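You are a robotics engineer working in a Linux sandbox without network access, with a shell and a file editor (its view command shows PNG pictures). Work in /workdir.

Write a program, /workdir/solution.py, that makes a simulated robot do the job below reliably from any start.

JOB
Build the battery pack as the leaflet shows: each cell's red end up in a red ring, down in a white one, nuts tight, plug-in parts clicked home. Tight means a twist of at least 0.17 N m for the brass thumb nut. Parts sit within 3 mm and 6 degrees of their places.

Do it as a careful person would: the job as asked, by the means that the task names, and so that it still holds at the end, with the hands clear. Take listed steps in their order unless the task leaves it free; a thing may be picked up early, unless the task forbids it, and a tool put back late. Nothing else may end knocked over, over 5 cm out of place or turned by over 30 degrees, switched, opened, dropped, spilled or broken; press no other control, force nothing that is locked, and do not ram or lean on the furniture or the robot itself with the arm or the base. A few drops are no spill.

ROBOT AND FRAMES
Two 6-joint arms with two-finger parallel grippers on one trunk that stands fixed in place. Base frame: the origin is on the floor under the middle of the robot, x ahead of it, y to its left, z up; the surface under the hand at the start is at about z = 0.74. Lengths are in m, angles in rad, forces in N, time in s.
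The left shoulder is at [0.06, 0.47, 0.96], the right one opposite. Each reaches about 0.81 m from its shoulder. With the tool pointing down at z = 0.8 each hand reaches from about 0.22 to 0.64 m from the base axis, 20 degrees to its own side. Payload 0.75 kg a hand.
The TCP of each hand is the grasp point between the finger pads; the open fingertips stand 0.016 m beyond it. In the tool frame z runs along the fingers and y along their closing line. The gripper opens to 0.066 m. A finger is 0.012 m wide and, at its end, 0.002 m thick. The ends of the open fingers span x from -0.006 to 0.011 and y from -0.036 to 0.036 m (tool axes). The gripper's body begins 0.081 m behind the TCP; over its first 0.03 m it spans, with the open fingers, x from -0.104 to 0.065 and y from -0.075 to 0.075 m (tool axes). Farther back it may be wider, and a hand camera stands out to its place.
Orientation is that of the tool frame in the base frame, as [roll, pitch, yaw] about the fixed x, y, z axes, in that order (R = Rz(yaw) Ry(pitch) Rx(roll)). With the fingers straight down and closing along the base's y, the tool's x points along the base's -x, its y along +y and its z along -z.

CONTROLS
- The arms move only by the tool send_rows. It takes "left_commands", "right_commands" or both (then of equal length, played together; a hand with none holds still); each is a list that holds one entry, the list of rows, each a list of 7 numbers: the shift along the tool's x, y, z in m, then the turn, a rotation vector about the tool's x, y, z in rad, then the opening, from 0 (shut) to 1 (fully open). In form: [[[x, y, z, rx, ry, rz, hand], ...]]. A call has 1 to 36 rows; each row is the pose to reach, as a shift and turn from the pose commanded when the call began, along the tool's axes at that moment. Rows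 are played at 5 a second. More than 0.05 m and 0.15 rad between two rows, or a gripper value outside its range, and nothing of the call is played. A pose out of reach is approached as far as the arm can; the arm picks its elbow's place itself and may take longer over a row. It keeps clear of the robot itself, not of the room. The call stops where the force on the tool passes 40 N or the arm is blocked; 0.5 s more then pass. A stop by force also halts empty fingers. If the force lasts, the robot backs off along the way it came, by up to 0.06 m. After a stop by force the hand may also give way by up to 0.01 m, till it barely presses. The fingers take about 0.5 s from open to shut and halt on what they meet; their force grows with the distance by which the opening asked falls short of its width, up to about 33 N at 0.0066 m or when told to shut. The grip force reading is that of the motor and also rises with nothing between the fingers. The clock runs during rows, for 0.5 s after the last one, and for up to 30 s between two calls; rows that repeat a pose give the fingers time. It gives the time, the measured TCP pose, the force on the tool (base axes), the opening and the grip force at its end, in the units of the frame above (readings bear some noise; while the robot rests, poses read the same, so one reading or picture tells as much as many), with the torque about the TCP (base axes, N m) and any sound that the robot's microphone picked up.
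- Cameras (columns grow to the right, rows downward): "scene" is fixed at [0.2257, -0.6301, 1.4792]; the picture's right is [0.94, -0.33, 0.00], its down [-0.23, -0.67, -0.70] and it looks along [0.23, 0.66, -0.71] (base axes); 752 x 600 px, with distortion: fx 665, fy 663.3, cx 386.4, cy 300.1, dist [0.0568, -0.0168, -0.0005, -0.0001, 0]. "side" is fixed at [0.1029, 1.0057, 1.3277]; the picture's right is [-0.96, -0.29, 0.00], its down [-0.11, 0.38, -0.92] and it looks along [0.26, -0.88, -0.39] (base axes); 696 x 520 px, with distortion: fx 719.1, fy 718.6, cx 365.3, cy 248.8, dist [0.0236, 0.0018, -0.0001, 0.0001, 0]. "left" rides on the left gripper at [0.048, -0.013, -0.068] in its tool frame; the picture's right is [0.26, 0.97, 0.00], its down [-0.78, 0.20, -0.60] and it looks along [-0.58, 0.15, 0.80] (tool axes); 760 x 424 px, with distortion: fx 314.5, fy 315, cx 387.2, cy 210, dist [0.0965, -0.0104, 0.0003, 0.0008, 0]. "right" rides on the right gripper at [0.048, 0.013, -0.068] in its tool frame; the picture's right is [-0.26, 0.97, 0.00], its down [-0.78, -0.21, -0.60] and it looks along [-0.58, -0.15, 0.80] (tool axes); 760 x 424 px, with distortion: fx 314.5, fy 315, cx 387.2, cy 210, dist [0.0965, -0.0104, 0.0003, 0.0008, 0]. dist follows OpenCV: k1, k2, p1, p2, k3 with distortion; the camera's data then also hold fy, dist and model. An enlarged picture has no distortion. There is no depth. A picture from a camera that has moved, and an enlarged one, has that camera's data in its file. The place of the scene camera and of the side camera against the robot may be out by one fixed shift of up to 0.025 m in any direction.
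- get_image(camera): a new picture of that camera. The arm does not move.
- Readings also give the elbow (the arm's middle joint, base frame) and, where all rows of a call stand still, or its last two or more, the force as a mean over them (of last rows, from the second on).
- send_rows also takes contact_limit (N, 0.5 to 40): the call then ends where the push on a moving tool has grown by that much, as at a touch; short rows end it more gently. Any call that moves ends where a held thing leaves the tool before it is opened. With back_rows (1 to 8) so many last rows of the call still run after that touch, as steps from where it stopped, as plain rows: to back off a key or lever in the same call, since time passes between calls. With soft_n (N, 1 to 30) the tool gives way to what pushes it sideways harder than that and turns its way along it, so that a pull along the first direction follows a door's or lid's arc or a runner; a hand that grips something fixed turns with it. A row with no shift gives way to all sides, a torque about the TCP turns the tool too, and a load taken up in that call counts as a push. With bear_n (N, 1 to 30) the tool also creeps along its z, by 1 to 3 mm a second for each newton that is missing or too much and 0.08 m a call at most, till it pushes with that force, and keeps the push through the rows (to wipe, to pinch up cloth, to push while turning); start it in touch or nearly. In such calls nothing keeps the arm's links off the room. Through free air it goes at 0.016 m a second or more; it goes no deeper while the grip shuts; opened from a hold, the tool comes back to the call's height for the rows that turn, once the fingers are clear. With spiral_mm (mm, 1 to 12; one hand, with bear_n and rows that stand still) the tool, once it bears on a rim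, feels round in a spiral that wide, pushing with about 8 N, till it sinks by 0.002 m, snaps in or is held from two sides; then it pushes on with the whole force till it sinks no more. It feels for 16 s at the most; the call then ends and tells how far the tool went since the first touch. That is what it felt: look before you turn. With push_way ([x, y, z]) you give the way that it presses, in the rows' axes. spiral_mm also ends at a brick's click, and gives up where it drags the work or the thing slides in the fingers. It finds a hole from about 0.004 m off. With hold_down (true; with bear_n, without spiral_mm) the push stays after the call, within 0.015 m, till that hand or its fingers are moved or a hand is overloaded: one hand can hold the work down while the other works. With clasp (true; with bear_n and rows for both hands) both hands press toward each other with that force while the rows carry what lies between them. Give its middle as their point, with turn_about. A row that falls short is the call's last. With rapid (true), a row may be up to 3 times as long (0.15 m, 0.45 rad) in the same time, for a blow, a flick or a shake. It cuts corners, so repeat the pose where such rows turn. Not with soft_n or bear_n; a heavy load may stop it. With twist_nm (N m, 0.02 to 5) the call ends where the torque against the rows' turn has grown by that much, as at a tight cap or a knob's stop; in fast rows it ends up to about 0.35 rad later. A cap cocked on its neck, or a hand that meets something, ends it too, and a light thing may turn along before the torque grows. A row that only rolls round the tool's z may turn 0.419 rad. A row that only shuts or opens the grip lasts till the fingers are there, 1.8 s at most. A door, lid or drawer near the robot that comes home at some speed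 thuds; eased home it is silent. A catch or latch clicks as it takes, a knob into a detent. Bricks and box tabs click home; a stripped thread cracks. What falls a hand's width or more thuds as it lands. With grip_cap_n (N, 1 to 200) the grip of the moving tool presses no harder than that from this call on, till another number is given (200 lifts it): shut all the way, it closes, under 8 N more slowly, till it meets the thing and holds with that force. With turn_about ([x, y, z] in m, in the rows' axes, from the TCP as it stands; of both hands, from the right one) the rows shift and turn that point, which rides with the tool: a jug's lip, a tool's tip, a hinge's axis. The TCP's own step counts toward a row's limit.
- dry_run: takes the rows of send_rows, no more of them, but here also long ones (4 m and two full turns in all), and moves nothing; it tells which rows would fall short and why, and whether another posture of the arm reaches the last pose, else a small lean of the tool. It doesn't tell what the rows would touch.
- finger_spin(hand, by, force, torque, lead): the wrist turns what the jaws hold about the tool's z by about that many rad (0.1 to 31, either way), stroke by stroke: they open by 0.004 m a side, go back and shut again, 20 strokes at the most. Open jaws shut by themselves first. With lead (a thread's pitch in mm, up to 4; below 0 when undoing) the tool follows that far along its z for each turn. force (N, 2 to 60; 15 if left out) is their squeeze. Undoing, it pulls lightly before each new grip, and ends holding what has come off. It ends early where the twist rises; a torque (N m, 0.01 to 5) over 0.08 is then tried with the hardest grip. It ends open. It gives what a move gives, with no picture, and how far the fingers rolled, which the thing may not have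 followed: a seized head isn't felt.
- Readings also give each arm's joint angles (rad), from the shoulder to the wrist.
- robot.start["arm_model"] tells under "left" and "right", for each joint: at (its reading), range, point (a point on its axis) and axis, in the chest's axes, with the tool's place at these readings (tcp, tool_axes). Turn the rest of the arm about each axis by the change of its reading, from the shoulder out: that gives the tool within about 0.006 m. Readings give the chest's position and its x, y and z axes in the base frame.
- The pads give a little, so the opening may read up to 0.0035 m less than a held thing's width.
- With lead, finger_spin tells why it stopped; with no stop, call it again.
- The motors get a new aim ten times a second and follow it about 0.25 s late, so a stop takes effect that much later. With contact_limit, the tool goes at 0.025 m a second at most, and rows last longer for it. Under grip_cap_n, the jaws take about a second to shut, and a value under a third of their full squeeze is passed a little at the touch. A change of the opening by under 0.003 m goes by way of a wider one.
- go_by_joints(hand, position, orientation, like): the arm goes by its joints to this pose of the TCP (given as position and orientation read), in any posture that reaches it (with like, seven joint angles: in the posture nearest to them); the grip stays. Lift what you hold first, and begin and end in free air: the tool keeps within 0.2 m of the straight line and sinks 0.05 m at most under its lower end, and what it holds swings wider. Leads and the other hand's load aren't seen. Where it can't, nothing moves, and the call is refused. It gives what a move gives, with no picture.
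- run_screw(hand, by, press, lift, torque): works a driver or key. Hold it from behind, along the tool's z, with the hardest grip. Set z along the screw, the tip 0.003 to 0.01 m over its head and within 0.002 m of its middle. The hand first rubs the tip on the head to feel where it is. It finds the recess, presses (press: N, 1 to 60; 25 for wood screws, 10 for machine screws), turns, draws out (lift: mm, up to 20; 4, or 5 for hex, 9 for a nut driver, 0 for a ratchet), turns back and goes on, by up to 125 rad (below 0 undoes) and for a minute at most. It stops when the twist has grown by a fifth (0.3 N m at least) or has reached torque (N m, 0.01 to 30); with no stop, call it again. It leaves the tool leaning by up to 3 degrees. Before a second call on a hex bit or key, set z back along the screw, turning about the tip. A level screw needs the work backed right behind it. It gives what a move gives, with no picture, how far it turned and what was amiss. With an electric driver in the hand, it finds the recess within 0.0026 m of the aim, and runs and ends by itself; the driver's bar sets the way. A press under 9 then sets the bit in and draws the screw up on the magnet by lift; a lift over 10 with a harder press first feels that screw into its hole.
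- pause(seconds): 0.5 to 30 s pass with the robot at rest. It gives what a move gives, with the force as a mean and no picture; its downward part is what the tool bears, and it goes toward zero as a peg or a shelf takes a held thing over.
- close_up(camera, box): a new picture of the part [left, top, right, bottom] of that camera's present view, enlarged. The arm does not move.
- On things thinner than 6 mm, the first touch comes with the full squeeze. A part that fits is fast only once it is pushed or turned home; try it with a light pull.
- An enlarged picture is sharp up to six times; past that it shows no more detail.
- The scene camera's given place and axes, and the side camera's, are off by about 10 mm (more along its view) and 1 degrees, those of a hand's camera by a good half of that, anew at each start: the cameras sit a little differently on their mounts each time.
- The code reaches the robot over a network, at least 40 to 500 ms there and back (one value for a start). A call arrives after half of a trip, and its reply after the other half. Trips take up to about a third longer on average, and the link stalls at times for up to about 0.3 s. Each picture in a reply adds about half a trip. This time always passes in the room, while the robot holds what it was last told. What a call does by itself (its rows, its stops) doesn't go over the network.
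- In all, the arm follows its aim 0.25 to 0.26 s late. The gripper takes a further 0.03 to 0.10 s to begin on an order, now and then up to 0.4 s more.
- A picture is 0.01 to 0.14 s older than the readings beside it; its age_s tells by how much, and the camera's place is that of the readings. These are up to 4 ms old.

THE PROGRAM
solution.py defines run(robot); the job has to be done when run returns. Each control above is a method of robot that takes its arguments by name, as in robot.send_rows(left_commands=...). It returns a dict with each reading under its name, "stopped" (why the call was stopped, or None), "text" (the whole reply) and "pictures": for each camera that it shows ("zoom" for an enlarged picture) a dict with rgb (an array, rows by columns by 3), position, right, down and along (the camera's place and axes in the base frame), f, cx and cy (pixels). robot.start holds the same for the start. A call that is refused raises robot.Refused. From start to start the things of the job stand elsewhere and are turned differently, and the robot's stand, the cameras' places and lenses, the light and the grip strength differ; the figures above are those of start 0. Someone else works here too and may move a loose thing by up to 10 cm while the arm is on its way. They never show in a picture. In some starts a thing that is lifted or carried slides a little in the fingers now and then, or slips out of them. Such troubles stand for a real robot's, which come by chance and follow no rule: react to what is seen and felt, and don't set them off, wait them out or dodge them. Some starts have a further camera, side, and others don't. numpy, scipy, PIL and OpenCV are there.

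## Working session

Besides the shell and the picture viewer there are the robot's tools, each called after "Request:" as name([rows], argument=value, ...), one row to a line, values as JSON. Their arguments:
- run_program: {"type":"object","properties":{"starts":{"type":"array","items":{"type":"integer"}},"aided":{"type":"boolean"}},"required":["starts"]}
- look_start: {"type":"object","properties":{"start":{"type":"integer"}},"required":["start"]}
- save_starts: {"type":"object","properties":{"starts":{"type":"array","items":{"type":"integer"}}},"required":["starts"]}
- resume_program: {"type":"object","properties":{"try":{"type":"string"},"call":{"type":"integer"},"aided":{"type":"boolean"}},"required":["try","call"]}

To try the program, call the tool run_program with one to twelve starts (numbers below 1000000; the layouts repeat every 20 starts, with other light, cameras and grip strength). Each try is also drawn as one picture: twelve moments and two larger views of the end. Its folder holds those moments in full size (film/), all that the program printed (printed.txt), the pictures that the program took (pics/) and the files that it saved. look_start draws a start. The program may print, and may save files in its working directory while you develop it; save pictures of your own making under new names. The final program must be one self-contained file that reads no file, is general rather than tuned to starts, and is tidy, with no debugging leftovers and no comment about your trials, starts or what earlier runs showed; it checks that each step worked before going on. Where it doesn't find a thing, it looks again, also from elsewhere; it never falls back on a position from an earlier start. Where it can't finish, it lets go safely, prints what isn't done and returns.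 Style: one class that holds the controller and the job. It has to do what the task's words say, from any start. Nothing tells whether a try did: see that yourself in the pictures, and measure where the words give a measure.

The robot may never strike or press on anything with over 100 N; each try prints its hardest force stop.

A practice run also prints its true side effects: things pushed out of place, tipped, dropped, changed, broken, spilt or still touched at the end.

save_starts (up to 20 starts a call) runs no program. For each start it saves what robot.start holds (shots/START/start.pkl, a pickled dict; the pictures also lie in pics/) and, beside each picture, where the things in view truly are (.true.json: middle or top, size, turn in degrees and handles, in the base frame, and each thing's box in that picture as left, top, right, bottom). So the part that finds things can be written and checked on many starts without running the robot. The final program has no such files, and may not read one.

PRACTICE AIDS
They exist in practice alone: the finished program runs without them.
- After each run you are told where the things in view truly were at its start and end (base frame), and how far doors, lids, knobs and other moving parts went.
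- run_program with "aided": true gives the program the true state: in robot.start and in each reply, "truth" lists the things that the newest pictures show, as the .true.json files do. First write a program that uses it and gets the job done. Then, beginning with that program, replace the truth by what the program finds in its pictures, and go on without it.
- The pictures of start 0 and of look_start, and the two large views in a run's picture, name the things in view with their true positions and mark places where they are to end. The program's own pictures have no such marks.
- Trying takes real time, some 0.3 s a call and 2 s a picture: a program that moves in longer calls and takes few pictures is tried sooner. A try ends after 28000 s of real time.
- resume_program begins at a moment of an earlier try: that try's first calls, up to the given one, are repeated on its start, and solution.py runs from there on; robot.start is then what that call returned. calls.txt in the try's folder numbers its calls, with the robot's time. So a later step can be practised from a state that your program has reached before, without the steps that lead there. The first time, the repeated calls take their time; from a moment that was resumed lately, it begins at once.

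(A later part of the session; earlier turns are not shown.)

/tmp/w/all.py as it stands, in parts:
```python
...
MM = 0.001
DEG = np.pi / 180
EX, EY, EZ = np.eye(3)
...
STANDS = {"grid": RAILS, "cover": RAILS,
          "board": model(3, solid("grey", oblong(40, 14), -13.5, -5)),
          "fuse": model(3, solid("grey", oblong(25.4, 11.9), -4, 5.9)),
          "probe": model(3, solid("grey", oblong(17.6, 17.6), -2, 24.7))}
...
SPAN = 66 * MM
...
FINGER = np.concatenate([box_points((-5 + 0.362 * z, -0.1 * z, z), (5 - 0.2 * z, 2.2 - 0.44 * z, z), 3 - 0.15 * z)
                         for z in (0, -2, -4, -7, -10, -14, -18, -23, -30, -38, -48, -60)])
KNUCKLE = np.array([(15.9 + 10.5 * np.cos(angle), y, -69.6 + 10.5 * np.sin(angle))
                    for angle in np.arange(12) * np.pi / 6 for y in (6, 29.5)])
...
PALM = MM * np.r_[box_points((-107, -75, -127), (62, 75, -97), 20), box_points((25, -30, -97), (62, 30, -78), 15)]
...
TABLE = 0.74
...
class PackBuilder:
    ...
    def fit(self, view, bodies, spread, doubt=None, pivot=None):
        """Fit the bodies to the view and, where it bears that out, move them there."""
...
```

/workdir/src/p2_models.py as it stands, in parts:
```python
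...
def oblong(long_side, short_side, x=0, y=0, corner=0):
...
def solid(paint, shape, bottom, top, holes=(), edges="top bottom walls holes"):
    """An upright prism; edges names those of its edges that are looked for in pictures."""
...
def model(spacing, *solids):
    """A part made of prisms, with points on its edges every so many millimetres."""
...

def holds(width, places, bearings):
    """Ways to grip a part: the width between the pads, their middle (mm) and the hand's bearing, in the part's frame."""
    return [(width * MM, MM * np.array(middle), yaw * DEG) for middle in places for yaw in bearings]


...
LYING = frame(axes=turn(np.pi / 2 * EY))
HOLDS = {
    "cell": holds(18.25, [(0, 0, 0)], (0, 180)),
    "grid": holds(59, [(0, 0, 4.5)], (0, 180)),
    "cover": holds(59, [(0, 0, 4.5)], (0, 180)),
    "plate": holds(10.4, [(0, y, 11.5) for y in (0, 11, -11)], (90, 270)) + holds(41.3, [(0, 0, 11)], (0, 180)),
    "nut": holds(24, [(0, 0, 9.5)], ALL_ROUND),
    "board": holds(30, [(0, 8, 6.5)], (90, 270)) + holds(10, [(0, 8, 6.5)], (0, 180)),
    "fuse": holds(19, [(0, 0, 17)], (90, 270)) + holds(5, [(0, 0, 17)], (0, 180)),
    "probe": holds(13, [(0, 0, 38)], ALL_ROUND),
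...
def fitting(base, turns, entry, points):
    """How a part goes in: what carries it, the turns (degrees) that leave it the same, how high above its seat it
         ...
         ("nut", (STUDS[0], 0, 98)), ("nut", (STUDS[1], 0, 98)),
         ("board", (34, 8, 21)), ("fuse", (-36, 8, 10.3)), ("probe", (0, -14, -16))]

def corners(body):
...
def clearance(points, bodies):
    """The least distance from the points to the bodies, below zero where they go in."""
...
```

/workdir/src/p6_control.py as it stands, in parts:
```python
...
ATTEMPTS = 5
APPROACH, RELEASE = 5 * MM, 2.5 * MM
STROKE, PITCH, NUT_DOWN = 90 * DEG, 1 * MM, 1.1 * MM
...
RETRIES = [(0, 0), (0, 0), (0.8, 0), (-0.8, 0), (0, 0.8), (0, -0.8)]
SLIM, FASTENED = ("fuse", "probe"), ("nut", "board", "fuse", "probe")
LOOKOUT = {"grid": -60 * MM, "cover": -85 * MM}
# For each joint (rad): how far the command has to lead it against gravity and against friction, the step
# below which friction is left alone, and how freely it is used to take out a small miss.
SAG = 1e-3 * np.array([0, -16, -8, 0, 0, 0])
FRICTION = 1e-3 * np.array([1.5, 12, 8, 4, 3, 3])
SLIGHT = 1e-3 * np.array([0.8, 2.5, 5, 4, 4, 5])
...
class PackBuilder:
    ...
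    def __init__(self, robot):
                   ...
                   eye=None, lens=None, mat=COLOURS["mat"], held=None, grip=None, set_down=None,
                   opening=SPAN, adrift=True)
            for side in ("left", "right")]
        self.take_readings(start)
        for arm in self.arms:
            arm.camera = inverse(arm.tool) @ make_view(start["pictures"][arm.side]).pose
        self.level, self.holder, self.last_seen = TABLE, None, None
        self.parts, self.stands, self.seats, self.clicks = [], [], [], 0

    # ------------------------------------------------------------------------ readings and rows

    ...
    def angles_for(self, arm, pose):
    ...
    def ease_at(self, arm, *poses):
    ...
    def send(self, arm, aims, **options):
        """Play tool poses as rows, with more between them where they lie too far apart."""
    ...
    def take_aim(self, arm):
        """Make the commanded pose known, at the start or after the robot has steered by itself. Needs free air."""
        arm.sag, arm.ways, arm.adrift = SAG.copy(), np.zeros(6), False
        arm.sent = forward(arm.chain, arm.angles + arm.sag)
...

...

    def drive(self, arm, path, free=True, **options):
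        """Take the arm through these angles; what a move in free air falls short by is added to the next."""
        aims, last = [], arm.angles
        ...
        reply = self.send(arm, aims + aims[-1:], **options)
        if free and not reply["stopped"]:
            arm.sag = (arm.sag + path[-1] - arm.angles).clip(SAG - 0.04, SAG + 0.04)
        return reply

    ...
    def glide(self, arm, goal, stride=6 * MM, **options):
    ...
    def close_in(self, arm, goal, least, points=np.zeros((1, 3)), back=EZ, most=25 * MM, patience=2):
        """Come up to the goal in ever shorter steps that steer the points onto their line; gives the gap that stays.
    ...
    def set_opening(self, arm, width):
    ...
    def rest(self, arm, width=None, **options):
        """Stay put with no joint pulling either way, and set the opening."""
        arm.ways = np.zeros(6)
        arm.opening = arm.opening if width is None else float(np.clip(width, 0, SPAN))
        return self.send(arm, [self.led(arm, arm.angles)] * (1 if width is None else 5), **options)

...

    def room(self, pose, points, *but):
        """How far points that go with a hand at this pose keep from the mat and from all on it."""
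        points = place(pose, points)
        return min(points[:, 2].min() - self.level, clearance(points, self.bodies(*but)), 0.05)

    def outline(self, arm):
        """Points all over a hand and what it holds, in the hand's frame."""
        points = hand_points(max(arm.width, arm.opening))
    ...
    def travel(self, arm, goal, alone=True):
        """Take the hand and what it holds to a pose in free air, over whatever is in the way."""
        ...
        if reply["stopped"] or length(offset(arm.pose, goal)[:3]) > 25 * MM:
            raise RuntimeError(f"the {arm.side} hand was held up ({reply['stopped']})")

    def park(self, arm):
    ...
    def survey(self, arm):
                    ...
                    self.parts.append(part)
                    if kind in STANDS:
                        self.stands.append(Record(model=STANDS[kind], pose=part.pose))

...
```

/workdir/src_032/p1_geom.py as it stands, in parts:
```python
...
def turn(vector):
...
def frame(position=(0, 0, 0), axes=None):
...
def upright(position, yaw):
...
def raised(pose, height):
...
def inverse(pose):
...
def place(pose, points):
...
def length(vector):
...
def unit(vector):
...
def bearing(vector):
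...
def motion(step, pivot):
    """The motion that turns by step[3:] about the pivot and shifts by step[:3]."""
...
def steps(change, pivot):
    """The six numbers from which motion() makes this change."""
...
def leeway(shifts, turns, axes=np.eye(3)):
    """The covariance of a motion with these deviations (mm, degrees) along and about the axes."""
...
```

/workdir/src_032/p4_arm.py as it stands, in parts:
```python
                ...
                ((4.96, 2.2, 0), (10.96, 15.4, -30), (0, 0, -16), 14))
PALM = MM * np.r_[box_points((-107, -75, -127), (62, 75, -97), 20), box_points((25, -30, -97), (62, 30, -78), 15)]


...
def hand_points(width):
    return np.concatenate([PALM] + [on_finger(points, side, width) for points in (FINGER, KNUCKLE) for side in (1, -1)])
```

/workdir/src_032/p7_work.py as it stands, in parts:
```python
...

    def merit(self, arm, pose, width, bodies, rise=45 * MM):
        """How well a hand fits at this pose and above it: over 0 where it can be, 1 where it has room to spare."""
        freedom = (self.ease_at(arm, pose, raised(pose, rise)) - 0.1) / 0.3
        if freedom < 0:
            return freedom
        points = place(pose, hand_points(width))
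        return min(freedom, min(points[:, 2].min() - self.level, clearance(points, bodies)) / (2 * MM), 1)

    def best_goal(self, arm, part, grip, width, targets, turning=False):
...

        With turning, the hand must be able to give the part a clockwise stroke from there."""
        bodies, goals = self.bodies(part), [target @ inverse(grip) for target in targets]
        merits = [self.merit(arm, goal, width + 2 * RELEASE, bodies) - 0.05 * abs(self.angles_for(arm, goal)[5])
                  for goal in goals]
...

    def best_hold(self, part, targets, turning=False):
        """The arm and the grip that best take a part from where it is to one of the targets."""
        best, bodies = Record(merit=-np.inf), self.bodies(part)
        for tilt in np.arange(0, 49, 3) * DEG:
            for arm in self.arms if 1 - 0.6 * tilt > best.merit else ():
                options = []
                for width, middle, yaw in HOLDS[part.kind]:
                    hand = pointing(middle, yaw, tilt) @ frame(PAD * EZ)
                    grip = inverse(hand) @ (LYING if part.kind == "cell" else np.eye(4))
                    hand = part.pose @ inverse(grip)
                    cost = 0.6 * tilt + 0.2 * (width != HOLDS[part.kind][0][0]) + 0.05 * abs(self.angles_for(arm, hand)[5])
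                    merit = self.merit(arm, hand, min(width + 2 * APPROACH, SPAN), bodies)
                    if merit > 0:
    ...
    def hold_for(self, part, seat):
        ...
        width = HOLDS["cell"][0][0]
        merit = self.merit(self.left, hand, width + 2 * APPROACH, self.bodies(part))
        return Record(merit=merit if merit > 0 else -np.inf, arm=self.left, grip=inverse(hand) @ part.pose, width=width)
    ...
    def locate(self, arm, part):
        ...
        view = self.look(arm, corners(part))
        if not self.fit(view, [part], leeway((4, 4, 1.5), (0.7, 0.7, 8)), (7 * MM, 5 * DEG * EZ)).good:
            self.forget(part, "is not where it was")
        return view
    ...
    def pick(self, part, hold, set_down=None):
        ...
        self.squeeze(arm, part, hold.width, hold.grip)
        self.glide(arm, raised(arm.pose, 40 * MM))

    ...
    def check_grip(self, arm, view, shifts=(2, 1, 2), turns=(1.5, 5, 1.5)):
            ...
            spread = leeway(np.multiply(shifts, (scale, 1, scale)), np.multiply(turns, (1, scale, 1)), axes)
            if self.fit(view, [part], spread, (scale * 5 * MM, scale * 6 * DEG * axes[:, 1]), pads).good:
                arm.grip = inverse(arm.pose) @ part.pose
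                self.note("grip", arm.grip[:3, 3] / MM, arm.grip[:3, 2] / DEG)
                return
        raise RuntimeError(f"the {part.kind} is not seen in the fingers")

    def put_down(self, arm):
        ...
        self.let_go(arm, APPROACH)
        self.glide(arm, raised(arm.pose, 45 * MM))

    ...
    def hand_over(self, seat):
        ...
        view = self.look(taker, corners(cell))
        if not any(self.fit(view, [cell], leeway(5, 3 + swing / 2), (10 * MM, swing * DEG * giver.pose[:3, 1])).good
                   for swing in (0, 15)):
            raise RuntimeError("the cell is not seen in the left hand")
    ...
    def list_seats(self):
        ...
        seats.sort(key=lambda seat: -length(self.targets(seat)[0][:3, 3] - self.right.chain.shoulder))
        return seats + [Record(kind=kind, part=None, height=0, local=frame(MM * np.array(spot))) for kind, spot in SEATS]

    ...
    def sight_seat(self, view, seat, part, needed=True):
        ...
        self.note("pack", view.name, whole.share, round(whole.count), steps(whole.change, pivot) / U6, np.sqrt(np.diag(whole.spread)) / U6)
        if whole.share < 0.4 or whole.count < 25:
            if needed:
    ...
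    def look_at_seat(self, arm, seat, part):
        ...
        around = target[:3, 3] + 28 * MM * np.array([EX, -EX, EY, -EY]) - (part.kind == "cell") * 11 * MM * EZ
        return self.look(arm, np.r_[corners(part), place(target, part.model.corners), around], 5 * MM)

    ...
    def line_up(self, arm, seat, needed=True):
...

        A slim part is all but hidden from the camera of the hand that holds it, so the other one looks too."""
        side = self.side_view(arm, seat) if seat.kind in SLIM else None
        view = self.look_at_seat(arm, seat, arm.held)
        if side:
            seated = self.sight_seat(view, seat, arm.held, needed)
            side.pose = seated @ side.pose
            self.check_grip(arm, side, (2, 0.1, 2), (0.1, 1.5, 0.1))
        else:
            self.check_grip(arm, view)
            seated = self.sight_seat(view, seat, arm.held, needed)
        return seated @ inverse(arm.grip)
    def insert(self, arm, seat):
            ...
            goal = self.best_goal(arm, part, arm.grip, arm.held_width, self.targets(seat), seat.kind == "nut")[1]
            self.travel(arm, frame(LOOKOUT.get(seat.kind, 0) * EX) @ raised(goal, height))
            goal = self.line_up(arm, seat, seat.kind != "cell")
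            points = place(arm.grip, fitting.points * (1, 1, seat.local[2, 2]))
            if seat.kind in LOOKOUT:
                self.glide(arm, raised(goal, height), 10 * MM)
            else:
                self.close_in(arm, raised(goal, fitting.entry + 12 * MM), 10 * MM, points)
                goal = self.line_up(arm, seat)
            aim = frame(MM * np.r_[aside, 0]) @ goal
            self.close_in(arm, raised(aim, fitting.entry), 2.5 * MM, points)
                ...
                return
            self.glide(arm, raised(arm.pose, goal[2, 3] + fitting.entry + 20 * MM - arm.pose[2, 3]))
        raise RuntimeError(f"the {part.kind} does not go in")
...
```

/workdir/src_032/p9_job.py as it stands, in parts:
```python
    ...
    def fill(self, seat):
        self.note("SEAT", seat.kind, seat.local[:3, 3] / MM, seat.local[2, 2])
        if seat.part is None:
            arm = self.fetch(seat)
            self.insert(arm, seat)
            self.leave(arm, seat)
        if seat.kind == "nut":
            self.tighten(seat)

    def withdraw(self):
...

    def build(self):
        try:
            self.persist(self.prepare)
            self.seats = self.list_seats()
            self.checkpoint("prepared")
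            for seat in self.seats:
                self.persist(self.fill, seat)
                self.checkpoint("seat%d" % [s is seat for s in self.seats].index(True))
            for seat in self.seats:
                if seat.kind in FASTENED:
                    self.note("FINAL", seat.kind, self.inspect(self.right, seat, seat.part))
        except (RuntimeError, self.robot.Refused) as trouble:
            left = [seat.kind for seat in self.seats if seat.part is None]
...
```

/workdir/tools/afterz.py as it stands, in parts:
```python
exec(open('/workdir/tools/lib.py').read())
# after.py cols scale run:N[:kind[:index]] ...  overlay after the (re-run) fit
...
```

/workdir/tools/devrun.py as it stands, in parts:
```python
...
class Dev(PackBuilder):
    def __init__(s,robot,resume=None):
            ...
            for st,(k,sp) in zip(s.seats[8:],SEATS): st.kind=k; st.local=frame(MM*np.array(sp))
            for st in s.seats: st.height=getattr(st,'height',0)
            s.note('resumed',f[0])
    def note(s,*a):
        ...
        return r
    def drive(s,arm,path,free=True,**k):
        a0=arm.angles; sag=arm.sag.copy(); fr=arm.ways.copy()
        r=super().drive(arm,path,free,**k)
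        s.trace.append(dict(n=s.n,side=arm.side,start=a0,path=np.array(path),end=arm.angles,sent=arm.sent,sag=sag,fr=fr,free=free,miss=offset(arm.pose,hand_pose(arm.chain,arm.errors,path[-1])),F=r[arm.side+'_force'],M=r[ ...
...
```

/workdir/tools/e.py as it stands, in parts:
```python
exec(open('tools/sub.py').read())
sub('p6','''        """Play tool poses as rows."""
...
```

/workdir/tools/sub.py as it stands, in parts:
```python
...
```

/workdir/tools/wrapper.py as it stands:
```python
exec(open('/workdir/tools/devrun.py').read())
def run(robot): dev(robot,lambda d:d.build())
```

View /workdir/runs/032_start20/film.png

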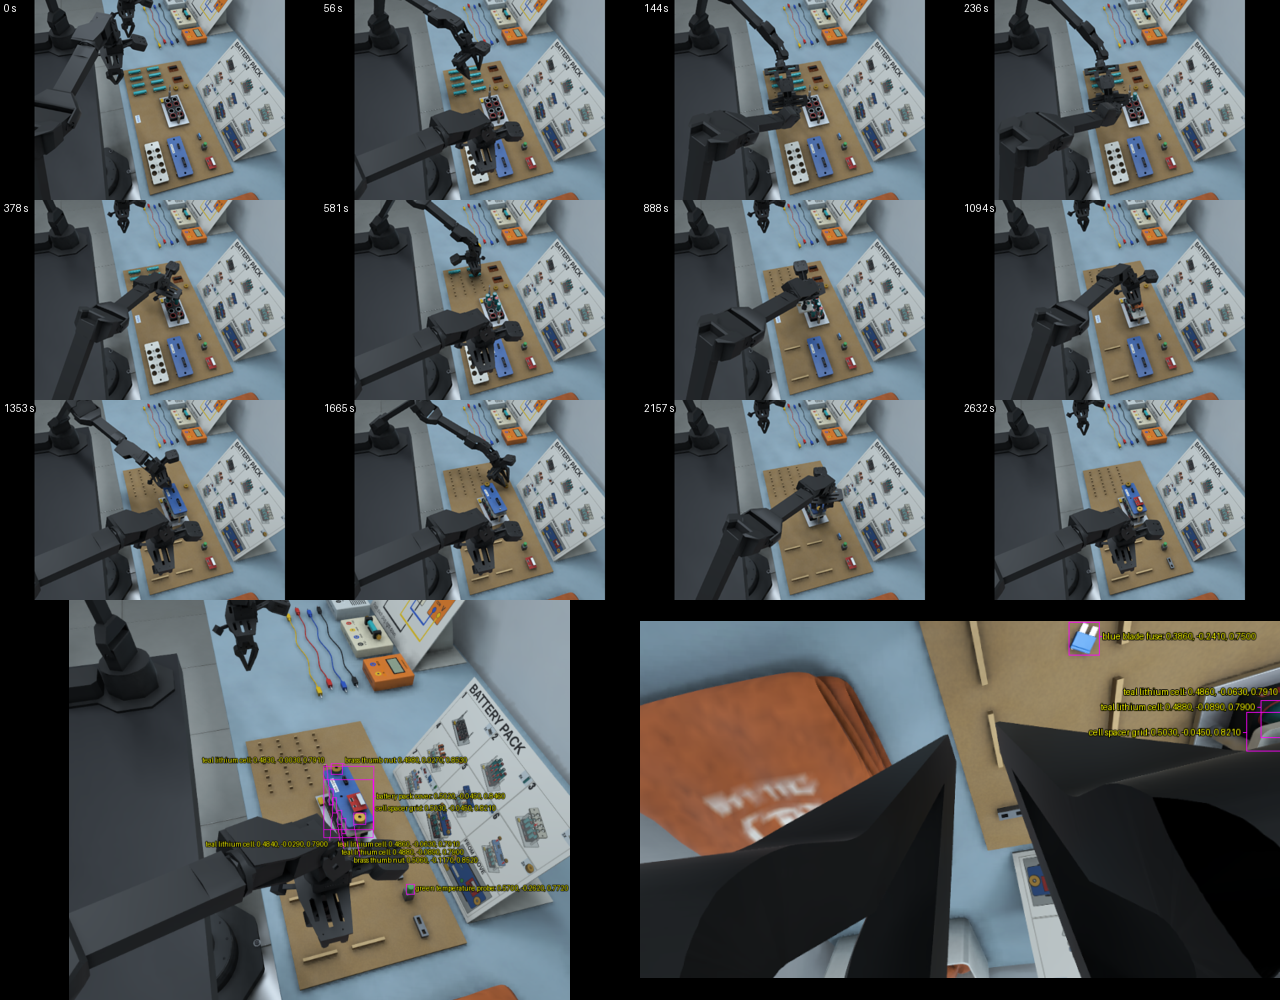

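```bash
cd /workdir; cat > tools/t.py <<'EOF'
exec(open('tools/sub.py').read())
# two-way clearance
sub('p4','''PALM = MM * np.r_[box_points((-107, -75, -127), (62, 75, -97), 20), box_points((25, -30, -97), (62, 30, -78), 15)]
''','''PALM = model(8, solid("black", oblong(169, 150, -22.5), -127, -97, edges=""),
             solid("black", oblong(37, 60, 43.5), -97, -78, edges=""))
''')
sub('p4','''    return np.concatenate([PALM] + [on_finger(points, side, width) for points in (FINGER, KNUCKLE) for side in (1, -1)])
''','''    fingers = [on_finger(points, side, width) for points in (FINGER, KNUCKLE) for side in (1, -1)]
    return np.concatenate([PALM.corners] + fingers)
''')
sub('p6','''    def room(self, pose, points, *but):
        """How far points that go with a hand at this pose keep from the mat and from all on it."""
        points = place(pose, points)
        return min(points[:, 2].min() - self.level, clearance(points, self.bodies(*but)), 0.05)
''','''    def room(self, pose, points, *but):
        """How far a hand at this pose, and the points that go with it, keep from the mat and from all on it."""
        points, bodies = place(pose, points), self.bodies(*but)
        tall = np.concatenate([np.zeros((0, 3))] + [corners(body) for body in bodies if body.pose[2, 3] + body.model.radius > self.level + 0.05])
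        return min(points[:, 2].min() - self.level, clearance(points, bodies),
                   clearance(tall, [Record(model=PALM, pose=pose)]) - 4 * MM, 0.05)
''')
sub('p7','''    def merit(self, arm, pose, width, bodies, rise=45 * MM):
        """How well a hand fits at this pose and above it: over 0 where it can be, 1 where it has room to spare."""
        freedom = (self.ease_at(arm, pose, raised(pose, rise)) - 0.1) / 0.3
        if freedom < 0:
            return freedom
        points = place(pose, hand_points(width))
        return min(freedom, min(points[:, 2].min() - self.level, clearance(points, bodies)) / (2 * MM), 1)
''','''    def merit(self, arm, pose, width, part):
        """How well a hand fits round a part at this pose: over 0 where it can be, 1 where it has room to spare."""
        freedom = (self.ease_at(arm, pose, raised(pose, RISE)) - 0.1) / 0.3
        return freedom if freedom < 0 else min(freedom, self.room(pose, hand_points(width), part) / (2 * MM), 1)
''')
sub('p7','''        bodies, goals = self.bodies(part), [target @ inverse(grip) for target in targets]
        merits = [self.merit(arm, goal, width + 2 * RELEASE, bodies) -''','''        goals = [target @ inverse(grip) for target in targets]
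        merits = [self.merit(arm, goal, width + 2 * RELEASE, part) -''')
sub('p7','best, bodies = Record(merit=-np.inf), self.bodies(part)','best, usual = Record(merit=-np.inf), HOLDS[part.kind][0]')
sub('p7','''                    cost = 0.6 * tilt + 0.2 * (width != HOLDS[part.kind][0][0]) + 0.05 * abs(self.angles_for(arm, hand)[5])
                    merit = self.merit(arm, hand, min(width + 2 * APPROACH, SPAN), bodies)''','''                    cost = (0.6 * tilt + 0.05 * abs(self.angles_for(arm, hand)[5])
                            + 0.2 * (width != usual[0]) + 4 * length(middle - usual[1]))
                    merit = self.merit(arm, hand, min(width + 2 * APPROACH, SPAN), part)''')
sub('p7','width + 2 * APPROACH, self.bodies(part))','width + 2 * APPROACH, part)')
sub('p2','''    "grid": holds(59, [(0, 0, 4.5)], (0, 180)),
    "cover": holds(59, [(0, 0, 4.5)], (0, 180)),''','''    "grid": holds(59, [(x, 0, z) for x in (0, 15, -15) for z in (4.5, 8.5)], (0, 180)),
    "cover": holds(59, [(x, 0, z) for x in (0, 15, -15) for z in (4.5, 8.5)], (0, 180)),''')
sub('p2','(-36, 8, 10.3)','(-36.2, 8, 10.3)')
sub('p6','APPROACH, RELEASE = 5 * MM, 2.5 * MM','APPROACH, RELEASE, RISE = 5 * MM, 2.5 * MM, 45 * MM')
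# sag
sub('p6','''    def drive(self, arm, path, free=True, **options):
        """Take the arm through these angles; what a move in free air falls short by is added to the next."""''','''    def drive(self, arm, path, learning=1.0, **options):
        """Take the arm through these angles; a share of what the move falls short by is added to the next."""''')
sub('p6','''        if free and not reply["stopped"]:
            arm.sag = (arm.sag + path[-1] - arm.angles).clip(SAG - 0.04, SAG + 0.04)''','''        if not reply["stopped"]:
            arm.sag = (arm.sag + learning * (path[-1] - arm.angles)).clip(SAG - 0.04, SAG + 0.04)''')
sub('p6','arm.sag, arm.ways, arm.adrift = SAG.copy(), np.zeros(6), False','arm.sag, arm.ways, arm.adrift = arm.free_sag, np.zeros(6), False')
sub('p6','opening=SPAN, adrift=True)','opening=SPAN, adrift=True, free_sag=SAG)')
sub('p6','''        arm.ways = np.zeros(6)
        arm.opening = arm.opening if''','''        arm.ways, arm.sag = np.zeros(6), arm.sag.clip(arm.free_sag - SLACK, arm.free_sag + SLACK)
        arm.opening = arm.opening if''')
sub('p6','''            raise RuntimeError(f"the {arm.side} hand was held up ({reply['stopped']})")
''','''            raise RuntimeError(f"the {arm.side} hand was held up")
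        arm.free_sag = (arm.free_sag + arm.sag) / 2

    def rise(self, arm, height=RISE):
        """Take the hand straight up, and once more if it has fallen short."""
        goal = raised(arm.pose, height)
        if not self.glide(arm, goal)["stopped"] and goal[2, 3] - arm.pose[2, 3] > 10 * MM:
            self.glide(arm, goal)
''')
sub('p6','''# For each joint (rad): how far the command has to lead it against gravity and against friction, the step
# below which friction is left alone, and how freely it is used to take out a small miss.
SAG = 1e-3 * np.array([0, -16, -8, 0, 0, 0])
''','''# For each joint (rad): how far the command has to lead it against gravity, how far that varies in free air, the
# lead against friction, the step below which friction is left alone, and how freely it takes out a small miss.
SAG = 1e-3 * np.array([0, -16, -8, 0, 0, 0])
SLACK = 1e-3 * np.array([6, 8, 13, 11, 12, 12])
''')
for f in('p7','p8','p9'):
    s=open(__import__('glob').glob('src/'+f+'*')[0]).read()
    if 'self.glide(arm, raised(arm.pose, 45 * MM))' in s: sub(f,'self.glide(arm, raised(arm.pose, 45 * MM))','self.rise(arm)',0)
sub('p7','self.glide(arm, raised(arm.pose, 40 * MM))','self.rise(arm)')
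sub('p7','self.glide(arm, raised(arm.pose, goal[2, 3] + fitting.entry + 20 * MM - arm.pose[2, 3]))','self.rest(arm)\n            self.rise(arm, goal[2, 3] + fitting.entry + 20 * MM - arm.pose[2, 3])')
# looking
sub('p7','(7 * MM, 5 * DEG * EZ)).good:\n            self.forget','(20 * MM, 5 * DEG * EZ), least=0.5).good:\n            self.forget')
sub('p7','''scale * 6 * DEG * axes[:, 1]), pads).good:
                arm.grip = inverse(arm.pose) @ part.pose
                self.note("grip", arm.grip[:3, 3] / MM, arm.grip[:3, 2] / DEG)
                return
        raise RuntimeError(f"the {part.kind} is not seen in the fingers")''','''scale * 6 * DEG * axes[:, 1]), pads, 0.5 - 0.05 * scale).good:
                arm.grip = inverse(arm.pose) @ part.pose
                self.note("grip", arm.grip[:3, 3] / MM, arm.grip[:3, 2] / DEG)
                return
        if part.kind not in SLIM:
            raise RuntimeError(f"the {part.kind} is not seen in the fingers")''')
sub('p7','''        if not any(self.fit(view, [cell], leeway(5, 3 + swing / 2), (10 * MM, swing * DEG * giver.pose[:3, 1])).good
                   for swing in (0, 15)):''','''        if not any(self.fit(view, [cell], leeway(5, 3 + swing / 2), (10 * MM, swing * DEG * giver.pose[:3, 1]), least=least).good
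                   for swing, least in ((0, 0.5), (15, 0.3))):''')
sub('p7','if whole.share < 0.4 or whole.count < 25:','if whole.share < 0.34 or whole.count < 25:')
sub('p7','''        return self.look(arm, np.r_[corners(part), place(target, part.model.corners), around], 5 * MM)''','''        around = corners(self.holder) if part.kind in WIDE else around
        return self.look(arm, np.r_[corners(part), place(target, part.model.corners), around], 5 * MM)''')
sub('p7','''        A slim part is all but hidden from the camera of the hand that holds it, so the other one looks too."""
        side = self.side_view(arm, seat) if seat.kind in SLIM else None
        view = self.look_at_seat(arm, seat, arm.held)
        if side:
            seated = self.sight_seat(view, seat, arm.held, needed)
            side.pose = seated @ side.pose
            self.check_grip(arm, side, (2, 0.1, 2), (0.1, 1.5, 0.1))
        else:
            self.check_grip(arm, view)
''','''        The other hand's camera helps where the fingers hide a slim part, or a wide part hides the pack."""
        if seat.kind in WIDE:
            view, seated = self.side_view(arm, seat), self.nearest_target(seat, arm.held)
            view.pose = seated @ view.pose
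            self.check_grip(arm, view, (2, 2, 2), (0.7, 3, 0.7))
        elif seat.kind in SLIM:
            view = self.side_view(arm, seat)
            seated = self.sight_seat(self.look_at_seat(arm, seat, arm.held), seat, arm.held, needed)
            view.pose = seated @ view.pose
            self.check_grip(arm, view, (2, 0.1, 2), (0.1, 1.5, 0.1))
        else:
            view = self.look_at_seat(arm, seat, arm.held)
            self.check_grip(arm, view)
''')
sub('p7','''            self.travel(arm, frame(LOOKOUT.get(seat.kind, 0) * EX) @ raised(goal, height))
''','''            self.travel(arm, raised(goal, height))
''')
sub('p7','''            if seat.kind in LOOKOUT:
                self.glide(arm, raised(goal, height), 10 * MM)
            else:
                self.close_in(arm, raised(goal, fitting.entry + 12 * MM), 10 * MM, points)
                goal = self.line_up(arm, seat)
''','''            self.close_in(arm, raised(goal, fitting.entry + 12 * MM), 10 * MM, points)
            goal = self.line_up(arm, seat)
''')
sub('p7','''        if seat.kind in LOOKOUT:
            self.travel(arm, frame(LOOKOUT[seat.kind] * EX + 20 * MM * EZ) @ arm.pose)''','''        if seat.kind in WIDE:
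            self.travel(arm, frame(MM * np.array([-70, 0, 20])) @ arm.pose)''')
sub('p6','''SLIM, FASTENED = ("fuse", "probe"), ("nut", "board", "fuse", "probe")
LOOKOUT = {"grid": -60 * MM, "cover": -85 * MM}
''','''SLIM, WIDE, FASTENED = ("fuse", "probe"), ("grid", "cover"), ("nut", "board", "fuse", "probe")
''')
sub('p6','''                    if kind in STANDS:''','''                    if kind in STANDS and not self.seats:''')
sub('tools/devrun.py','def drive(s,arm,path,free=True,**k):','def drive(s,arm,path,learning=1.0,**k):')
sub('tools/devrun.py','super().drive(arm,path,free,**k)','super().drive(arm,path,learning,**k); free=learning>0')
sub('tools/devrun.py',"            s.note('resumed',f[0])","            for a in s.arms: a.free_sag=getattr(a,'free_sag',a.sag)\n            s.home=getattr(s,'home',s.holder.pose)\n            s.note('resumed',f[0])")
EOF
python3 tools/t.py
cat > src/p8_fasten.py <<'EOF'
    # ------------------------------------------------------------------------ nuts

    def swing(self, arm, hand, nut, start, end, shift=np.zeros(3), hop=0, **options):
        """Take the hand round the nut's axis as the thread leads, from this pose turned by one angle to another.

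        On its way it moves aside by the shift, and it is higher by the hop in the middle."""
        poses = []
        for share in np.linspace(0, 1, 15)[1:]:
            angle = start + share * (end - start)
            way = share * shift + (PITCH * angle / (2 * np.pi) + hop * np.sin(np.pi * share)) * EZ
            poses.append(motion(np.r_[way, angle * EZ], nut.pose[:3, 3]) @ hand)
        return self.drive(arm, [self.angles_for(arm, pose) for pose in poses], **options)

    def stroke(self, arm, seat, nut, push=0, **options):
        """Turn the gripped nut clockwise, drawing the pack back to where it stood as it tends to creep away."""
        astray = (self.home @ seat.local - self.holder.pose @ seat.local)[:3, 3] * (1, 1, 0)
        return self.swing(arm, raised(arm.pose, -push), nut, 0, -STROKE, unit(astray) * min(0.6 * length(astray), 3 * MM),
                          learning=0, **options)

    def start_nut(self, arm, seat, aim, points):
        """Press the nut lightly on its stud and, if a picture shows it centred there, give it a first stroke."""
        self.close_in(arm, raised(aim, 3 * MM), 2.5 * MM, points)
        miss = (arm.held.pose - self.line_up(arm, seat) @ arm.grip)[:3, 3]
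        self.note("nut pressed", miss / MM)
        if length(miss[:2]) > 2.5 * MM:
            return False
        self.stroke(arm, seat, arm.held, 3 * MM)
        seat.height = FITTINGS["nut"].entry - PITCH
        return True

    def sight_nut(self, arm, seat):
        """Look at a nut on its stud and measure how high it still stands above the cover."""
        nut = seat.part
        view = self.look_at_seat(arm, seat, nut)
        seated = self.sight_seat(view, seat, nut)
        nut.pose = raised(seated, seat.height)
        if not self.fit(view, [nut], leeway((0.4, 0.4, 1), 0.5), (3 * MM, 0 * EZ), least=0.35).good:
            raise RuntimeError("the nut is not seen on its stud")
        seat.height = nut.pose[2, 3] - seated[2, 3]

    def run_down(self, seat, twists):
        """Turn a started nut down stroke by stroke; tells whether the twist ended a stroke with the nut down."""
        nut = seat.part
        hold = self.best_hold(nut, self.targets(seat), turning=True)
        if hold.merit == -np.inf:
            raise RuntimeError("the nut is out of reach")
        arm, opening = hold.arm, hold.width + 7.5 * MM
        start = self.best_goal(arm, nut, hold.grip, hold.width, self.targets(seat), turning=True)[1]
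        start = frame(-(start @ hold.grip)[:3, 3]) @ start
        self.note("tighten", arm.side, hold.merit, hold.tilt / DEG, bearing(start[:3, 1]) / DEG - 90)
        arm.opening = opening
        self.travel(arm, upright(nut.pose[:3, 3] + 35 * MM * EZ, -STROKE) @ start)
        self.sight_nut(arm, seat)
        self.close_in(arm, upright(nut.pose[:3, 3] + 2 * MM * EZ, -STROKE) @ start, 6 * MM)
        for _ in range(70):
            hop = max(4 * MM - seat.height, 0)
            self.swing(arm, frame(nut.pose[:3, 3]) @ start, nut, -STROKE, 0, hop=hop, learning=0.4)
            self.sight_nut(arm, seat)
            miss = (inverse(arm.pose) @ frame(nut.pose[:3, 3]) @ start)[:3, 3]
            self.note("REGRIP height", seat.height / MM, "miss", miss / MM, "holder", self.holder.pose[:2, 3] / MM, bearing(self.holder.pose[:3, 0]) / DEG, "sag", arm.sag * 1e3)
            if length(miss / (2.5, 1.8, 2.5)) > 1 * MM:
                self.swing(arm, frame(nut.pose[:3, 3]) @ start, nut, 0, -STROKE, hop=hop, learning=0)
                continue
            self.set_opening(arm, 0)
            if abs(arm.width - hold.width) > 3.5 * MM:
                raise RuntimeError("the fingers missed the nut")
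            limit = {"twist_nm": twists.pop(0)} if seat.height < NUT_DOWN else {}
            before = arm.pose
            reply = self.stroke(arm, seat, nut, 2 * MM * (seat.height > 6 * MM), **limit)
            self.note("STROKE", steps(arm.pose @ inverse(before), nut.pose[:3, 3]) / U6, reply[arm.side + "_force"], list(reply[arm.side + "_ft_torque"]), reply[arm.side + "_grip_force"], limit, reply["stopped"])
            self.set_opening(arm, opening)
            if reply["stopped"] or not twists:
                break
            seat.height = max(seat.height - PITCH * STROKE / (2 * np.pi), 0)
        self.rise(arm)
        return arm.adrift and seat.height < NUT_DOWN

    def tighten(self, seat):
        """Run the nut down until it resists, then take hold afresh and prove the twist."""
        if not (self.run_down(seat, TWISTS + PROOFS) and self.run_down(seat, list(PROOFS))):
            self.note("NOT TIGHT")
            print("A nut is down, but its twist could not be proved.")

    # ------------------------------------------------------------------------ plug-in parts

    def bear_down(self, arm, force, rows, **options):
        """Let the robot press the hand straight down with a force."""
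        lower = forward(arm.chain, self.angles_for(arm, raised(arm.pose, -5 * MM)))
        way = unit((inverse(arm.tool) @ lower)[:3, 3])
        self.send(arm, [arm.sent] * rows, bear_n=force, push_way=way.tolist(), **options)
        arm.sent, arm.adrift = self.led(arm, arm.angles), True

    def plug_in(self, arm, seat, aim, points):
        """Let a part feel its way into its socket and press it; tells whether it clicked home."""
        def gap():
            return (place(arm.pose, points) - place(aim, points))[:, 2].mean()

        clicks = self.clicks
        self.bear_down(arm, 12, 2, spiral_mm=4)
        self.note("felt", (place(arm.pose, points) - place(aim, points)).mean(0) / MM, self.reply["text"].splitlines()[-3:])
        if self.clicks == clicks and gap() < FITTINGS[seat.kind].entry - 2.5 * MM:
            self.bear_down(arm, 22, 12)
            self.note("pressed", gap() / MM)
        return self.clicks > clicks or gap() < 0.7 * MM
EOF
cat > tools/t.py <<'EOF'
exec(open('tools/sub.py').read())
sub('p9','''            self.leave(arm, seat)
        if seat.kind == "nut":
            self.tighten(seat)
''','''            self.leave(arm, seat)
''')
sub('p9','''        if seat.part is None:
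            arm = self.fetch(seat)
            self.insert(arm, seat)
            self.leave(arm, seat)
''','''        arm = self.fetch(seat)
        self.insert(arm, seat)
        self.leave(arm, seat)
''')
sub('p9','''            self.seats = self.list_seats()
            self.checkpoint("prepared")
            for seat in self.seats:
                self.persist(self.fill, seat)
                self.checkpoint("seat%d" % [s is seat for s in self.seats].index(True))
            for seat in self.seats:
                if seat.kind in FASTENED:
                    self.note("FINAL", seat.kind, self.inspect(self.right, seat, seat.part))
''','''            self.seats, self.home = self.list_seats(), self.holder.pose
            self.checkpoint("prepared")
            self.assemble()
''')
sub('p9','''    def build(self):''','''    def assemble(self):
        """Fill the seats in turn. Both nuts are started before either is run down, so that the cover cannot tip off."""
        nuts = [seat for seat in self.seats if seat.kind == "nut"]
        for seat in self.seats:
            if seat.part is None:
                self.persist(self.fill, seat)
                self.checkpoint("seat%d" % [s is seat for s in self.seats].index(True))
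            for nut in nuts if seat is nuts[-1] else ():
                if not nut.tight:
                    self.persist(self.tighten, nut)
                    self.checkpoint("tight%d" % (nut is seat))

    def build(self):''')
sub('p8','''        if not (self.run_down(seat, TWISTS + PROOFS) and self.run_down(seat, list(PROOFS))):
            self.note("NOT TIGHT")
            print("A nut is down, but its twist could not be proved.")
''','''        seat.tight = self.run_down(seat, TWISTS + PROOFS) and self.run_down(seat, list(PROOFS))
        self.note("TIGHT", seat.tight)
''')
sub('p7','Record(kind=kind, part=None, height=0, local','Record(kind=kind, part=None, height=0, tight=False, local')
sub('tools/devrun.py',"st.height=getattr(st,'height',0)","st.height=getattr(st,'height',0); st.tight=getattr(st,'tight',False)")
sub('p6','self.level, self.holder, self.last_seen = TABLE, None, None','self.level, self.holder, self.home, self.last_seen = TABLE, None, None, None')
EOF
python3 tools/t.py
cat > tools/plan.py <<'EOF'
exec(open('/workdir/tools/lib.py').read())
# dry planning of grips from checkpoints
class Stop(Exception): pass
for run in sys.argv[1:]:
    d=loadcp('032_start%s/cp_seat7.pkl'%run); out=[]
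    def pick(part,hold,set_down=None):
        out.append('%s %s %.2f t%.0f y%.0f %s'%(part.kind,hold.arm.side[0],hold.merit,hold.tilt/DEG,hold.yaw/DEG,(hold.middle/MM).round().astype(int)))
        hold.arm.held,hold.arm.grip,hold.arm.held_width,hold.arm.set_down=part,hold.grip,hold.width,set_down
    def put_down(arm):
        m,goal=d.best_goal(arm,arm.held,arm.grip,arm.held_width,arm.set_down); arm.held.pose=goal@arm.grip; out.append('down %.2f %s'%(m,(arm.held.pose[:2,3]/MM).round())); arm.held=None
    d.pick,d.put_down=pick,put_down; t=time.time()
    for seat in d.seats[8:]:
        arm=d.fetch(seat); p=arm.held; p.pose=d.best_goal(arm,p,arm.grip,arm.held_width,d.targets(seat))[1]@arm.grip; p.seat=seat; seat.part=p; arm.held=None
    print(run,round(time.time()-t),' | '.join(out))
EOF
python3 tools/plan.py 20 22 27
```

```text
20 18 grid r 0.35 t30 y180 [15  0  8] | plate l -0.30 t42 y90 [  0 -11  12] | plate l 0.63 t18 y90 [  0 -11  12] | down 0.89 [385.   0.] | plate r 0.68 t18 y270 [ 0 11 12] | cover r 0.50 t27 y180 [15  0  8] | nut l 0.15 t30 y120 [ 0  0 10] | nut l -0.14 t36 y285 [ 0  0 10] | down 0.65 [385.  -0.] | nut r 0.76 t15 y345 [ 0  0 10] | board r 0.47 t18 y90 [0 8 6] | fuse r -0.06 t36 y0 [ 0  0 17] | probe r 0.64 t24 y270 [ 0  0 38]
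22 17 grid r 0.42 t30 y180 [15  0  8] | plate l -0.21 t42 y90 [  0 -11  12] | plate l 0.69 t18 y90 [  0 -11  12] | down 0.96 [385.   0.] | plate r 0.71 t15 y270 [ 0 11 12] | cover r 0.55 t24 y180 [15  0  8] | nut l 0.24 t30 y120 [ 0  0 10] | nut l -0.15 t33 y180 [ 0  0 10] | down 0.83 [385.   0.] | nut r 0.78 t15 y345 [ 0  0 10] | board r 0.41 t24 y180 [0 8 6] | fuse r 0.02 t36 y0 [ 0  0 17] | probe r 0.64 t24 y270 [ 0  0 38]
27 20 grid r 0.28 t36 y0 [-15   0   8] | plate l 0.33 t27 y270 [ 0 11 12] | down 0.71 [385.   0.] | plate r 0.49 t18 y270 [ 0 11 12] | plate l -0.27 t42 y180 [ 0  0 11] | cover r 0.44 t30 y180 [15  0  8] | nut l 0.14 t30 y210 [ 0  0 10] | nut l -0.10 t33 y150 [ 0  0 10] | down 0.65 [385.  -0.] | nut r 0.66 t21 y240 [ 0  0 10] | board r 0.31 t21 y90 [0 8 6] | fuse r -0.16 t39 y0 [ 0  0 17] | probe r 0.60 t27 y180 [ 0  0 38]
```

```bash
cd /workdir; cat > tools/t.py <<'EOF'
exec(open('tools/sub.py').read())
sub('p2','''def holds(width, places, bearings):
    """Ways to grip a part: the width between the pads, their middle (mm) and the hand's bearing, in the part's frame."""
    return [(width * MM, MM * np.array(middle), yaw * DEG) for middle in places for yaw in bearings]''','''def holds(width, places, bearings, drawback=0):
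    """Ways to grip a part: the width between the pads, their middle (mm) and the hand's bearing, in the part's frame."""
    return [(width * MM, MM * np.array(middle), yaw * DEG, drawback) for middle in places for yaw in bearings]''')
sub('p2','''    "grid": holds(59, [(x, 0, z) for x in (0, 15, -15) for z in (4.5, 8.5)], (0, 180)),
    "cover": holds(59, [(x, 0, z) for x in (0, 15, -15) for z in (4.5, 8.5)], (0, 180)),
    "plate": holds(10.4, [(0, y, 11.5) for y in (0, 11, -11)], (90, 270)) + holds(41.3, [(0, 0, 11)], (0, 180)),''','''    "grid": SLAB_HOLDS,
    "cover": SLAB_HOLDS,
    "plate": holds(10.4, [(0, y, 11.5) for y in (0, 11, -11)], (90, 270)) + holds(41.3, [(0, 0, 11)], (0, 180), 0.2),''')
sub('p2','''HOLDS = {''','''SLAB_HOLDS = holds(59, [(0, 0, 4.5)], (0, 180)) + holds(59, [(x, 0, 8.5) for x in (0, 15, -15)], (0, 180), 0.8)
HOLDS = {''')
sub('p2','holds(10, [(0, 8, 6.5)], (0, 180))','holds(10, [(0, 8, 6.5)], (0, 180), 0.2)')
sub('p2','holds(5, [(0, 0, 17)], (0, 180))','holds(5, [(0, 0, 17)], (0, 180), 0.2)')
sub('p7','best, usual = Record(merit=-np.inf), HOLDS[part.kind][0]','best = Record(merit=-np.inf)')
sub('p7','''            for arm in self.arms if 1 - 0.6 * tilt > best.merit else ():
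                options = []
                for width, middle, yaw in HOLDS[part.kind]:
''','''            for arm in self.arms:
                options = []
                for width, middle, yaw, drawback in HOLDS[part.kind]:
                    if 1 - drawback - 0.6 * tilt < best.merit:
                        continue
''')
sub('p7','''                    cost = (0.6 * tilt + 0.05 * abs(self.angles_for(arm, hand)[5])
                            + 0.2 * (width != usual[0]) + 4 * length(middle - usual[1]))''','''                    cost = drawback + 0.6 * tilt + 0.05 * abs(self.angles_for(arm, hand)[5])''')
EOF
python3 tools/t.py; python3 tools/plan.py 20 21 22 23 25 & python3 tools/plan.py 26 27 28 29 31 32; wait; grep -E "CHECKPOINT seat(7|8|10|11) " runs/032_start28/log.txt runs/032_start29/log.txt
```

```text
20 16 grid r 0.24 t24 y180 [0 0 4] | plate l -0.26 t42 y90 [  0 -11  12] | plate l 0.67 t18 y90 [  0 -11  12] | down 0.89 [385.   0.] | plate r 0.72 t18 y270 [ 0 11 12] | cover r 0.46 t33 y180 [0 0 4] | nut l 0.15 t30 y120 [ 0  0 10] | nut l -0.14 t36 y285 [ 0  0 10] | down 0.65 [385.  -0.] | nut r 0.76 t15 y345 [ 0  0 10] | board r 0.47 t18 y90 [0 8 6] | fuse r -0.06 t36 y0 [ 0  0 17] | probe r 0.64 t24 y270 [ 0  0 38]
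21 18 grid r 0.17 t24 y180 [0 0 4] | plate l -0.28 t42 y90 [  0 -11  12] | plate l 0.62 t21 y90 [  0 -11  12] | down 0.87 [385.   0.] | plate r 0.72 t18 y270 [ 0 11 12] | cover r 0.41 t36 y180 [0 0 4] | nut l 0.06 t30 y300 [ 0  0 10] | nut l -0.18 t36 y150 [ 0  0 10] | down 0.68 [385.   0.] | nut r 0.69 t18 y300 [ 0  0 10] | board r 0.30 t18 y90 [0 8 6] | fuse r -0.14 t39 y0 [ 0  0 17] | probe r 0.60 t27 y180 [ 0  0 38]
22 16 grid r 0.32 t24 y180 [0 0 4] | plate l -0.16 t42 y90 [  0 -11  12] | plate l 0.74 t18 y90 [  0 -11  12] | down 0.96 [385.   0.] | plate r 0.75 t15 y270 [ 0 11 12] | cover r 0.53 t30 y180 [0 0 4] | nut l 0.24 t30 y120 [ 0  0 10] | nut l -0.15 t33 y180 [ 0  0 10] | down 0.83 [385.   0.] | nut r 0.78 t15 y345 [ 0  0 10] | board r 0.41 t24 y180 [0 8 6] | fuse r 0.02 t36 y0 [ 0  0 17] | probe r 0.64 t24 y270 [ 0  0 38]
23 18 grid r 0.20 t24 y180 [0 0 4] | plate l -0.20 t42 y90 [  0 -11  12] | plate l 0.65 t18 y90 [  0 -11  12] | down 0.87 [385.   0.] | plate r 0.72 t18 y270 [ 0 11 12] | cover r 0.44 t36 y180 [0 0 4] | nut l 0.19 t30 y210 [ 0  0 10] | nut l -0.12 t36 y270 [ 0  0 10] | down 0.64 [385.  -0.] | nut r 0.72 t18 y345 [ 0  0 10] | board r 0.30 t27 y180 [0 8 6] | fuse r -0.12 t39 y0 [ 0  0 17] | probe r 0.62 t24 y270 [ 0  0 38]
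25 24 grid r 0.30 t24 y180 [0 0 4] | plate l -0.14 t39 y90 [  0 -11  12] | plate l 0.62 t18 y270 [ 0 11 12] | down 0.84 [385.   0.] | plate r 0.76 t15 y90 [  0 -11  12] | cover r 0.52 t30 y180 [0 0 4] | nut l 0.21 t30 y210 [ 0  0 10] | nut l -0.13 t33 y285 [ 0  0 10] | down 0.66 [385.   0.] | nut r 0.77 t15 y345 [ 0  0 10] | board r 0.40 t24 y180 [0 8 6] | fuse r 0.01 t36 y0 [ 0  0 17] | probe r 0.64 t24 y270 [ 0  0 38]
26 14 grid r 0.37 t24 y180 [0 0 4] | plate l -0.20 t42 y90 [  0 -11  12] | plate l 0.70 t18 y90 [  0 -11  12] | down 0.91 [385.   0.] | plate r 0.50 t15 y180 [ 0  0 11] | cover r 0.43 t36 y180 [0 0 4] | nut l 0.09 t30 y285 [ 0  0 10] | nut l -0.14 t36 y150 [ 0  0 10] | down 0.66 [385.   0.] | nut r 0.76 t15 y225 [ 0  0 10] | board r 0.41 t24 y180 [0 8 6] | fuse r 0.12 t36 y0 [ 0  0 17] | probe r 0.67 t21 y180 [ 0  0 38]
27 19 grid r 0.14 t24 y180 [0 0 4] | plate l -0.18 t39 y270 [ 0 11 12] | plate l 0.66 t18 y270 [ 0 11 12] | down 0.88 [385.   0.] | plate r 0.71 t18 y90 [  0 -11  12] | cover r 0.38 t36 y180 [0 0 4] | nut l 0.14 t30 y210 [ 0  0 10] | nut l -0.10 t33 y150 [ 0  0 10] | down 0.65 [385.  -0.] | nut r 0.66 t21 y240 [ 0  0 10] | board r 0.31 t21 y90 [0 8 6] | fuse r -0.16 t39 y0 [ 0  0 17] | probe r 0.60 t27 y180 [ 0  0 38]
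28 17 grid r 0.30 t24 y180 [0 0 4] | plate l -0.20 t42 y90 [  0 -11  12] | plate l 0.61 t21 y90 [  0 -11  12] | down 0.87 [385.   0.] | plate r 0.74 t15 y270 [ 0 11 12] | cover r 0.52 t30 y180 [0 0 4] | nut l 0.17 t30 y210 [ 0  0 10] | nut l -0.13 t36 y150 [ 0  0 10] | down 0.61 [385.   0.] | nut r 0.77 t15 y225 [ 0  0 10] | board r 0.40 t24 y180 [0 8 6] | fuse r 0.02 t36 y0 [ 0  0 17] | probe r 0.64 t24 y270 [ 0  0 38]
29 21 grid r 0.27 t24 y180 [0 0 4] | plate l -0.20 t42 y90 [  0 -11  12] | plate l 0.74 t18 y90 [  0 -11  12] | down 0.96 [385.   0.] | plate r 0.76 t15 y270 [ 0 11 12] | cover r 0.49 t33 y180 [0 0 4] | nut l 0.20 t30 y120 [ 0  0 10] | nut l -0.16 t33 y240 [ 0  0 10] | down 0.82 [385.   0.] | nut r 0.77 t15 y45 [ 0  0 10] | board r 0.41 t18 y90 [0 8 6] | fuse r -0.02 t36 y0 [ 0  0 17] | probe r 0.64 t24 y270 [ 0  0 38]
31 23 grid r 0.24 t24 y180 [0 0 4] | plate l -0.17 t42 y270 [ 0 11 12] | plate l 0.74 t18 y90 [  0 -11  12] | down 0.96 [385.   0.] | plate r 0.73 t15 y270 [ 0 11 12] | cover r 0.48 t33 y180 [0 0 4] | nut l 0.24 t30 y120 [ 0  0 10] | nut l -0.15 t33 y255 [ 0  0 10] | down 0.89 [385.   0.] | nut r 0.73 t15 y60 [ 0  0 10] | board r 0.34 t18 y90 [0 8 6] | fuse r -0.08 t39 y0 [ 0  0 17] | probe r 0.64 t24 y270 [ 0  0 38]
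32 17 grid r 0.24 t24 y180 [0 0 4] | plate l -0.19 t36 y90 [  0 -11  12] | plate l 0.77 t15 y90 [  0 -11  12] | down 0.96 [385.   0.] | plate r 0.73 t15 y270 [ 0 11 12] | cover r 0.46 t33 y180 [0 0 4] | nut l 0.25 t27 y120 [ 0  0 10] | nut l -0.03 t30 y300 [ 0  0 10] | down 0.83 [385.   0.] | nut r 0.76 t15 y90 [ 0  0 10] | board r 0.39 t18 y90 [0 8 6] | fuse r -0.08 t39 y0 [ 0  0 17] | probe r 0.64 t24 y180 [ 0  0 38]
runs/032_start28/log.txt:386 t806 CHECKPOINT seat7 time 806.4 real 1037 cpu 54
runs/032_start28/log.txt:417 t871 CHECKPOINT seat8 time 870.6 real 1134 cpu 58
runs/032_start28/log.txt:486 t1010 CHECKPOINT seat10 time 1010.1 real 1323 cpu 74
runs/032_start28/log.txt:691 t1384 CHECKPOINT seat11 time 1384.5 real 1923 cpu 108
runs/032_start29/log.txt:413 t726 CHECKPOINT seat7 time 725.8 real 976 cpu 57
runs/032_start29/log.txt:445 t781 CHECKPOINT seat8 time 781.2 real 1065 cpu 61
runs/032_start29/log.txt:514 t900 CHECKPOINT seat10 time 900.4 real 1253 cpu 77
```

```bash
cd /workdir; grep -h "hold cover" runs/032_start2[0-3]/log.txt | cut -c1-80; cat > solution.py <<'EOF'
exec(open('/workdir/tools/devrun.py').read())
def body(d):
    for seat in d.seats[15:]: d.persist(d.fill,seat)
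    d.clear_hands()
def run(robot): dev(robot,body,'/workdir/runs/028_start4/cp_seat14.pkl')
EOF
```

```text
528 t1112 hold cover right 0.45 59.0 33.0 180.0 [0.  0.  4.5]
486 t908 hold cover right 0.42 59.0 36.0 180.0 [0.  0.  4.5]
475 t852 hold cover right 0.53 59.0 30.0 180.0 [0.  0.  4.5]
551 t1011 hold cover right 0.46 59.0 33.0 180.0 [0.  0.  4.5]
588 t1076 hold cover right 0.51 59.0 33.0 180.0 [0.  0.  4.5]
```

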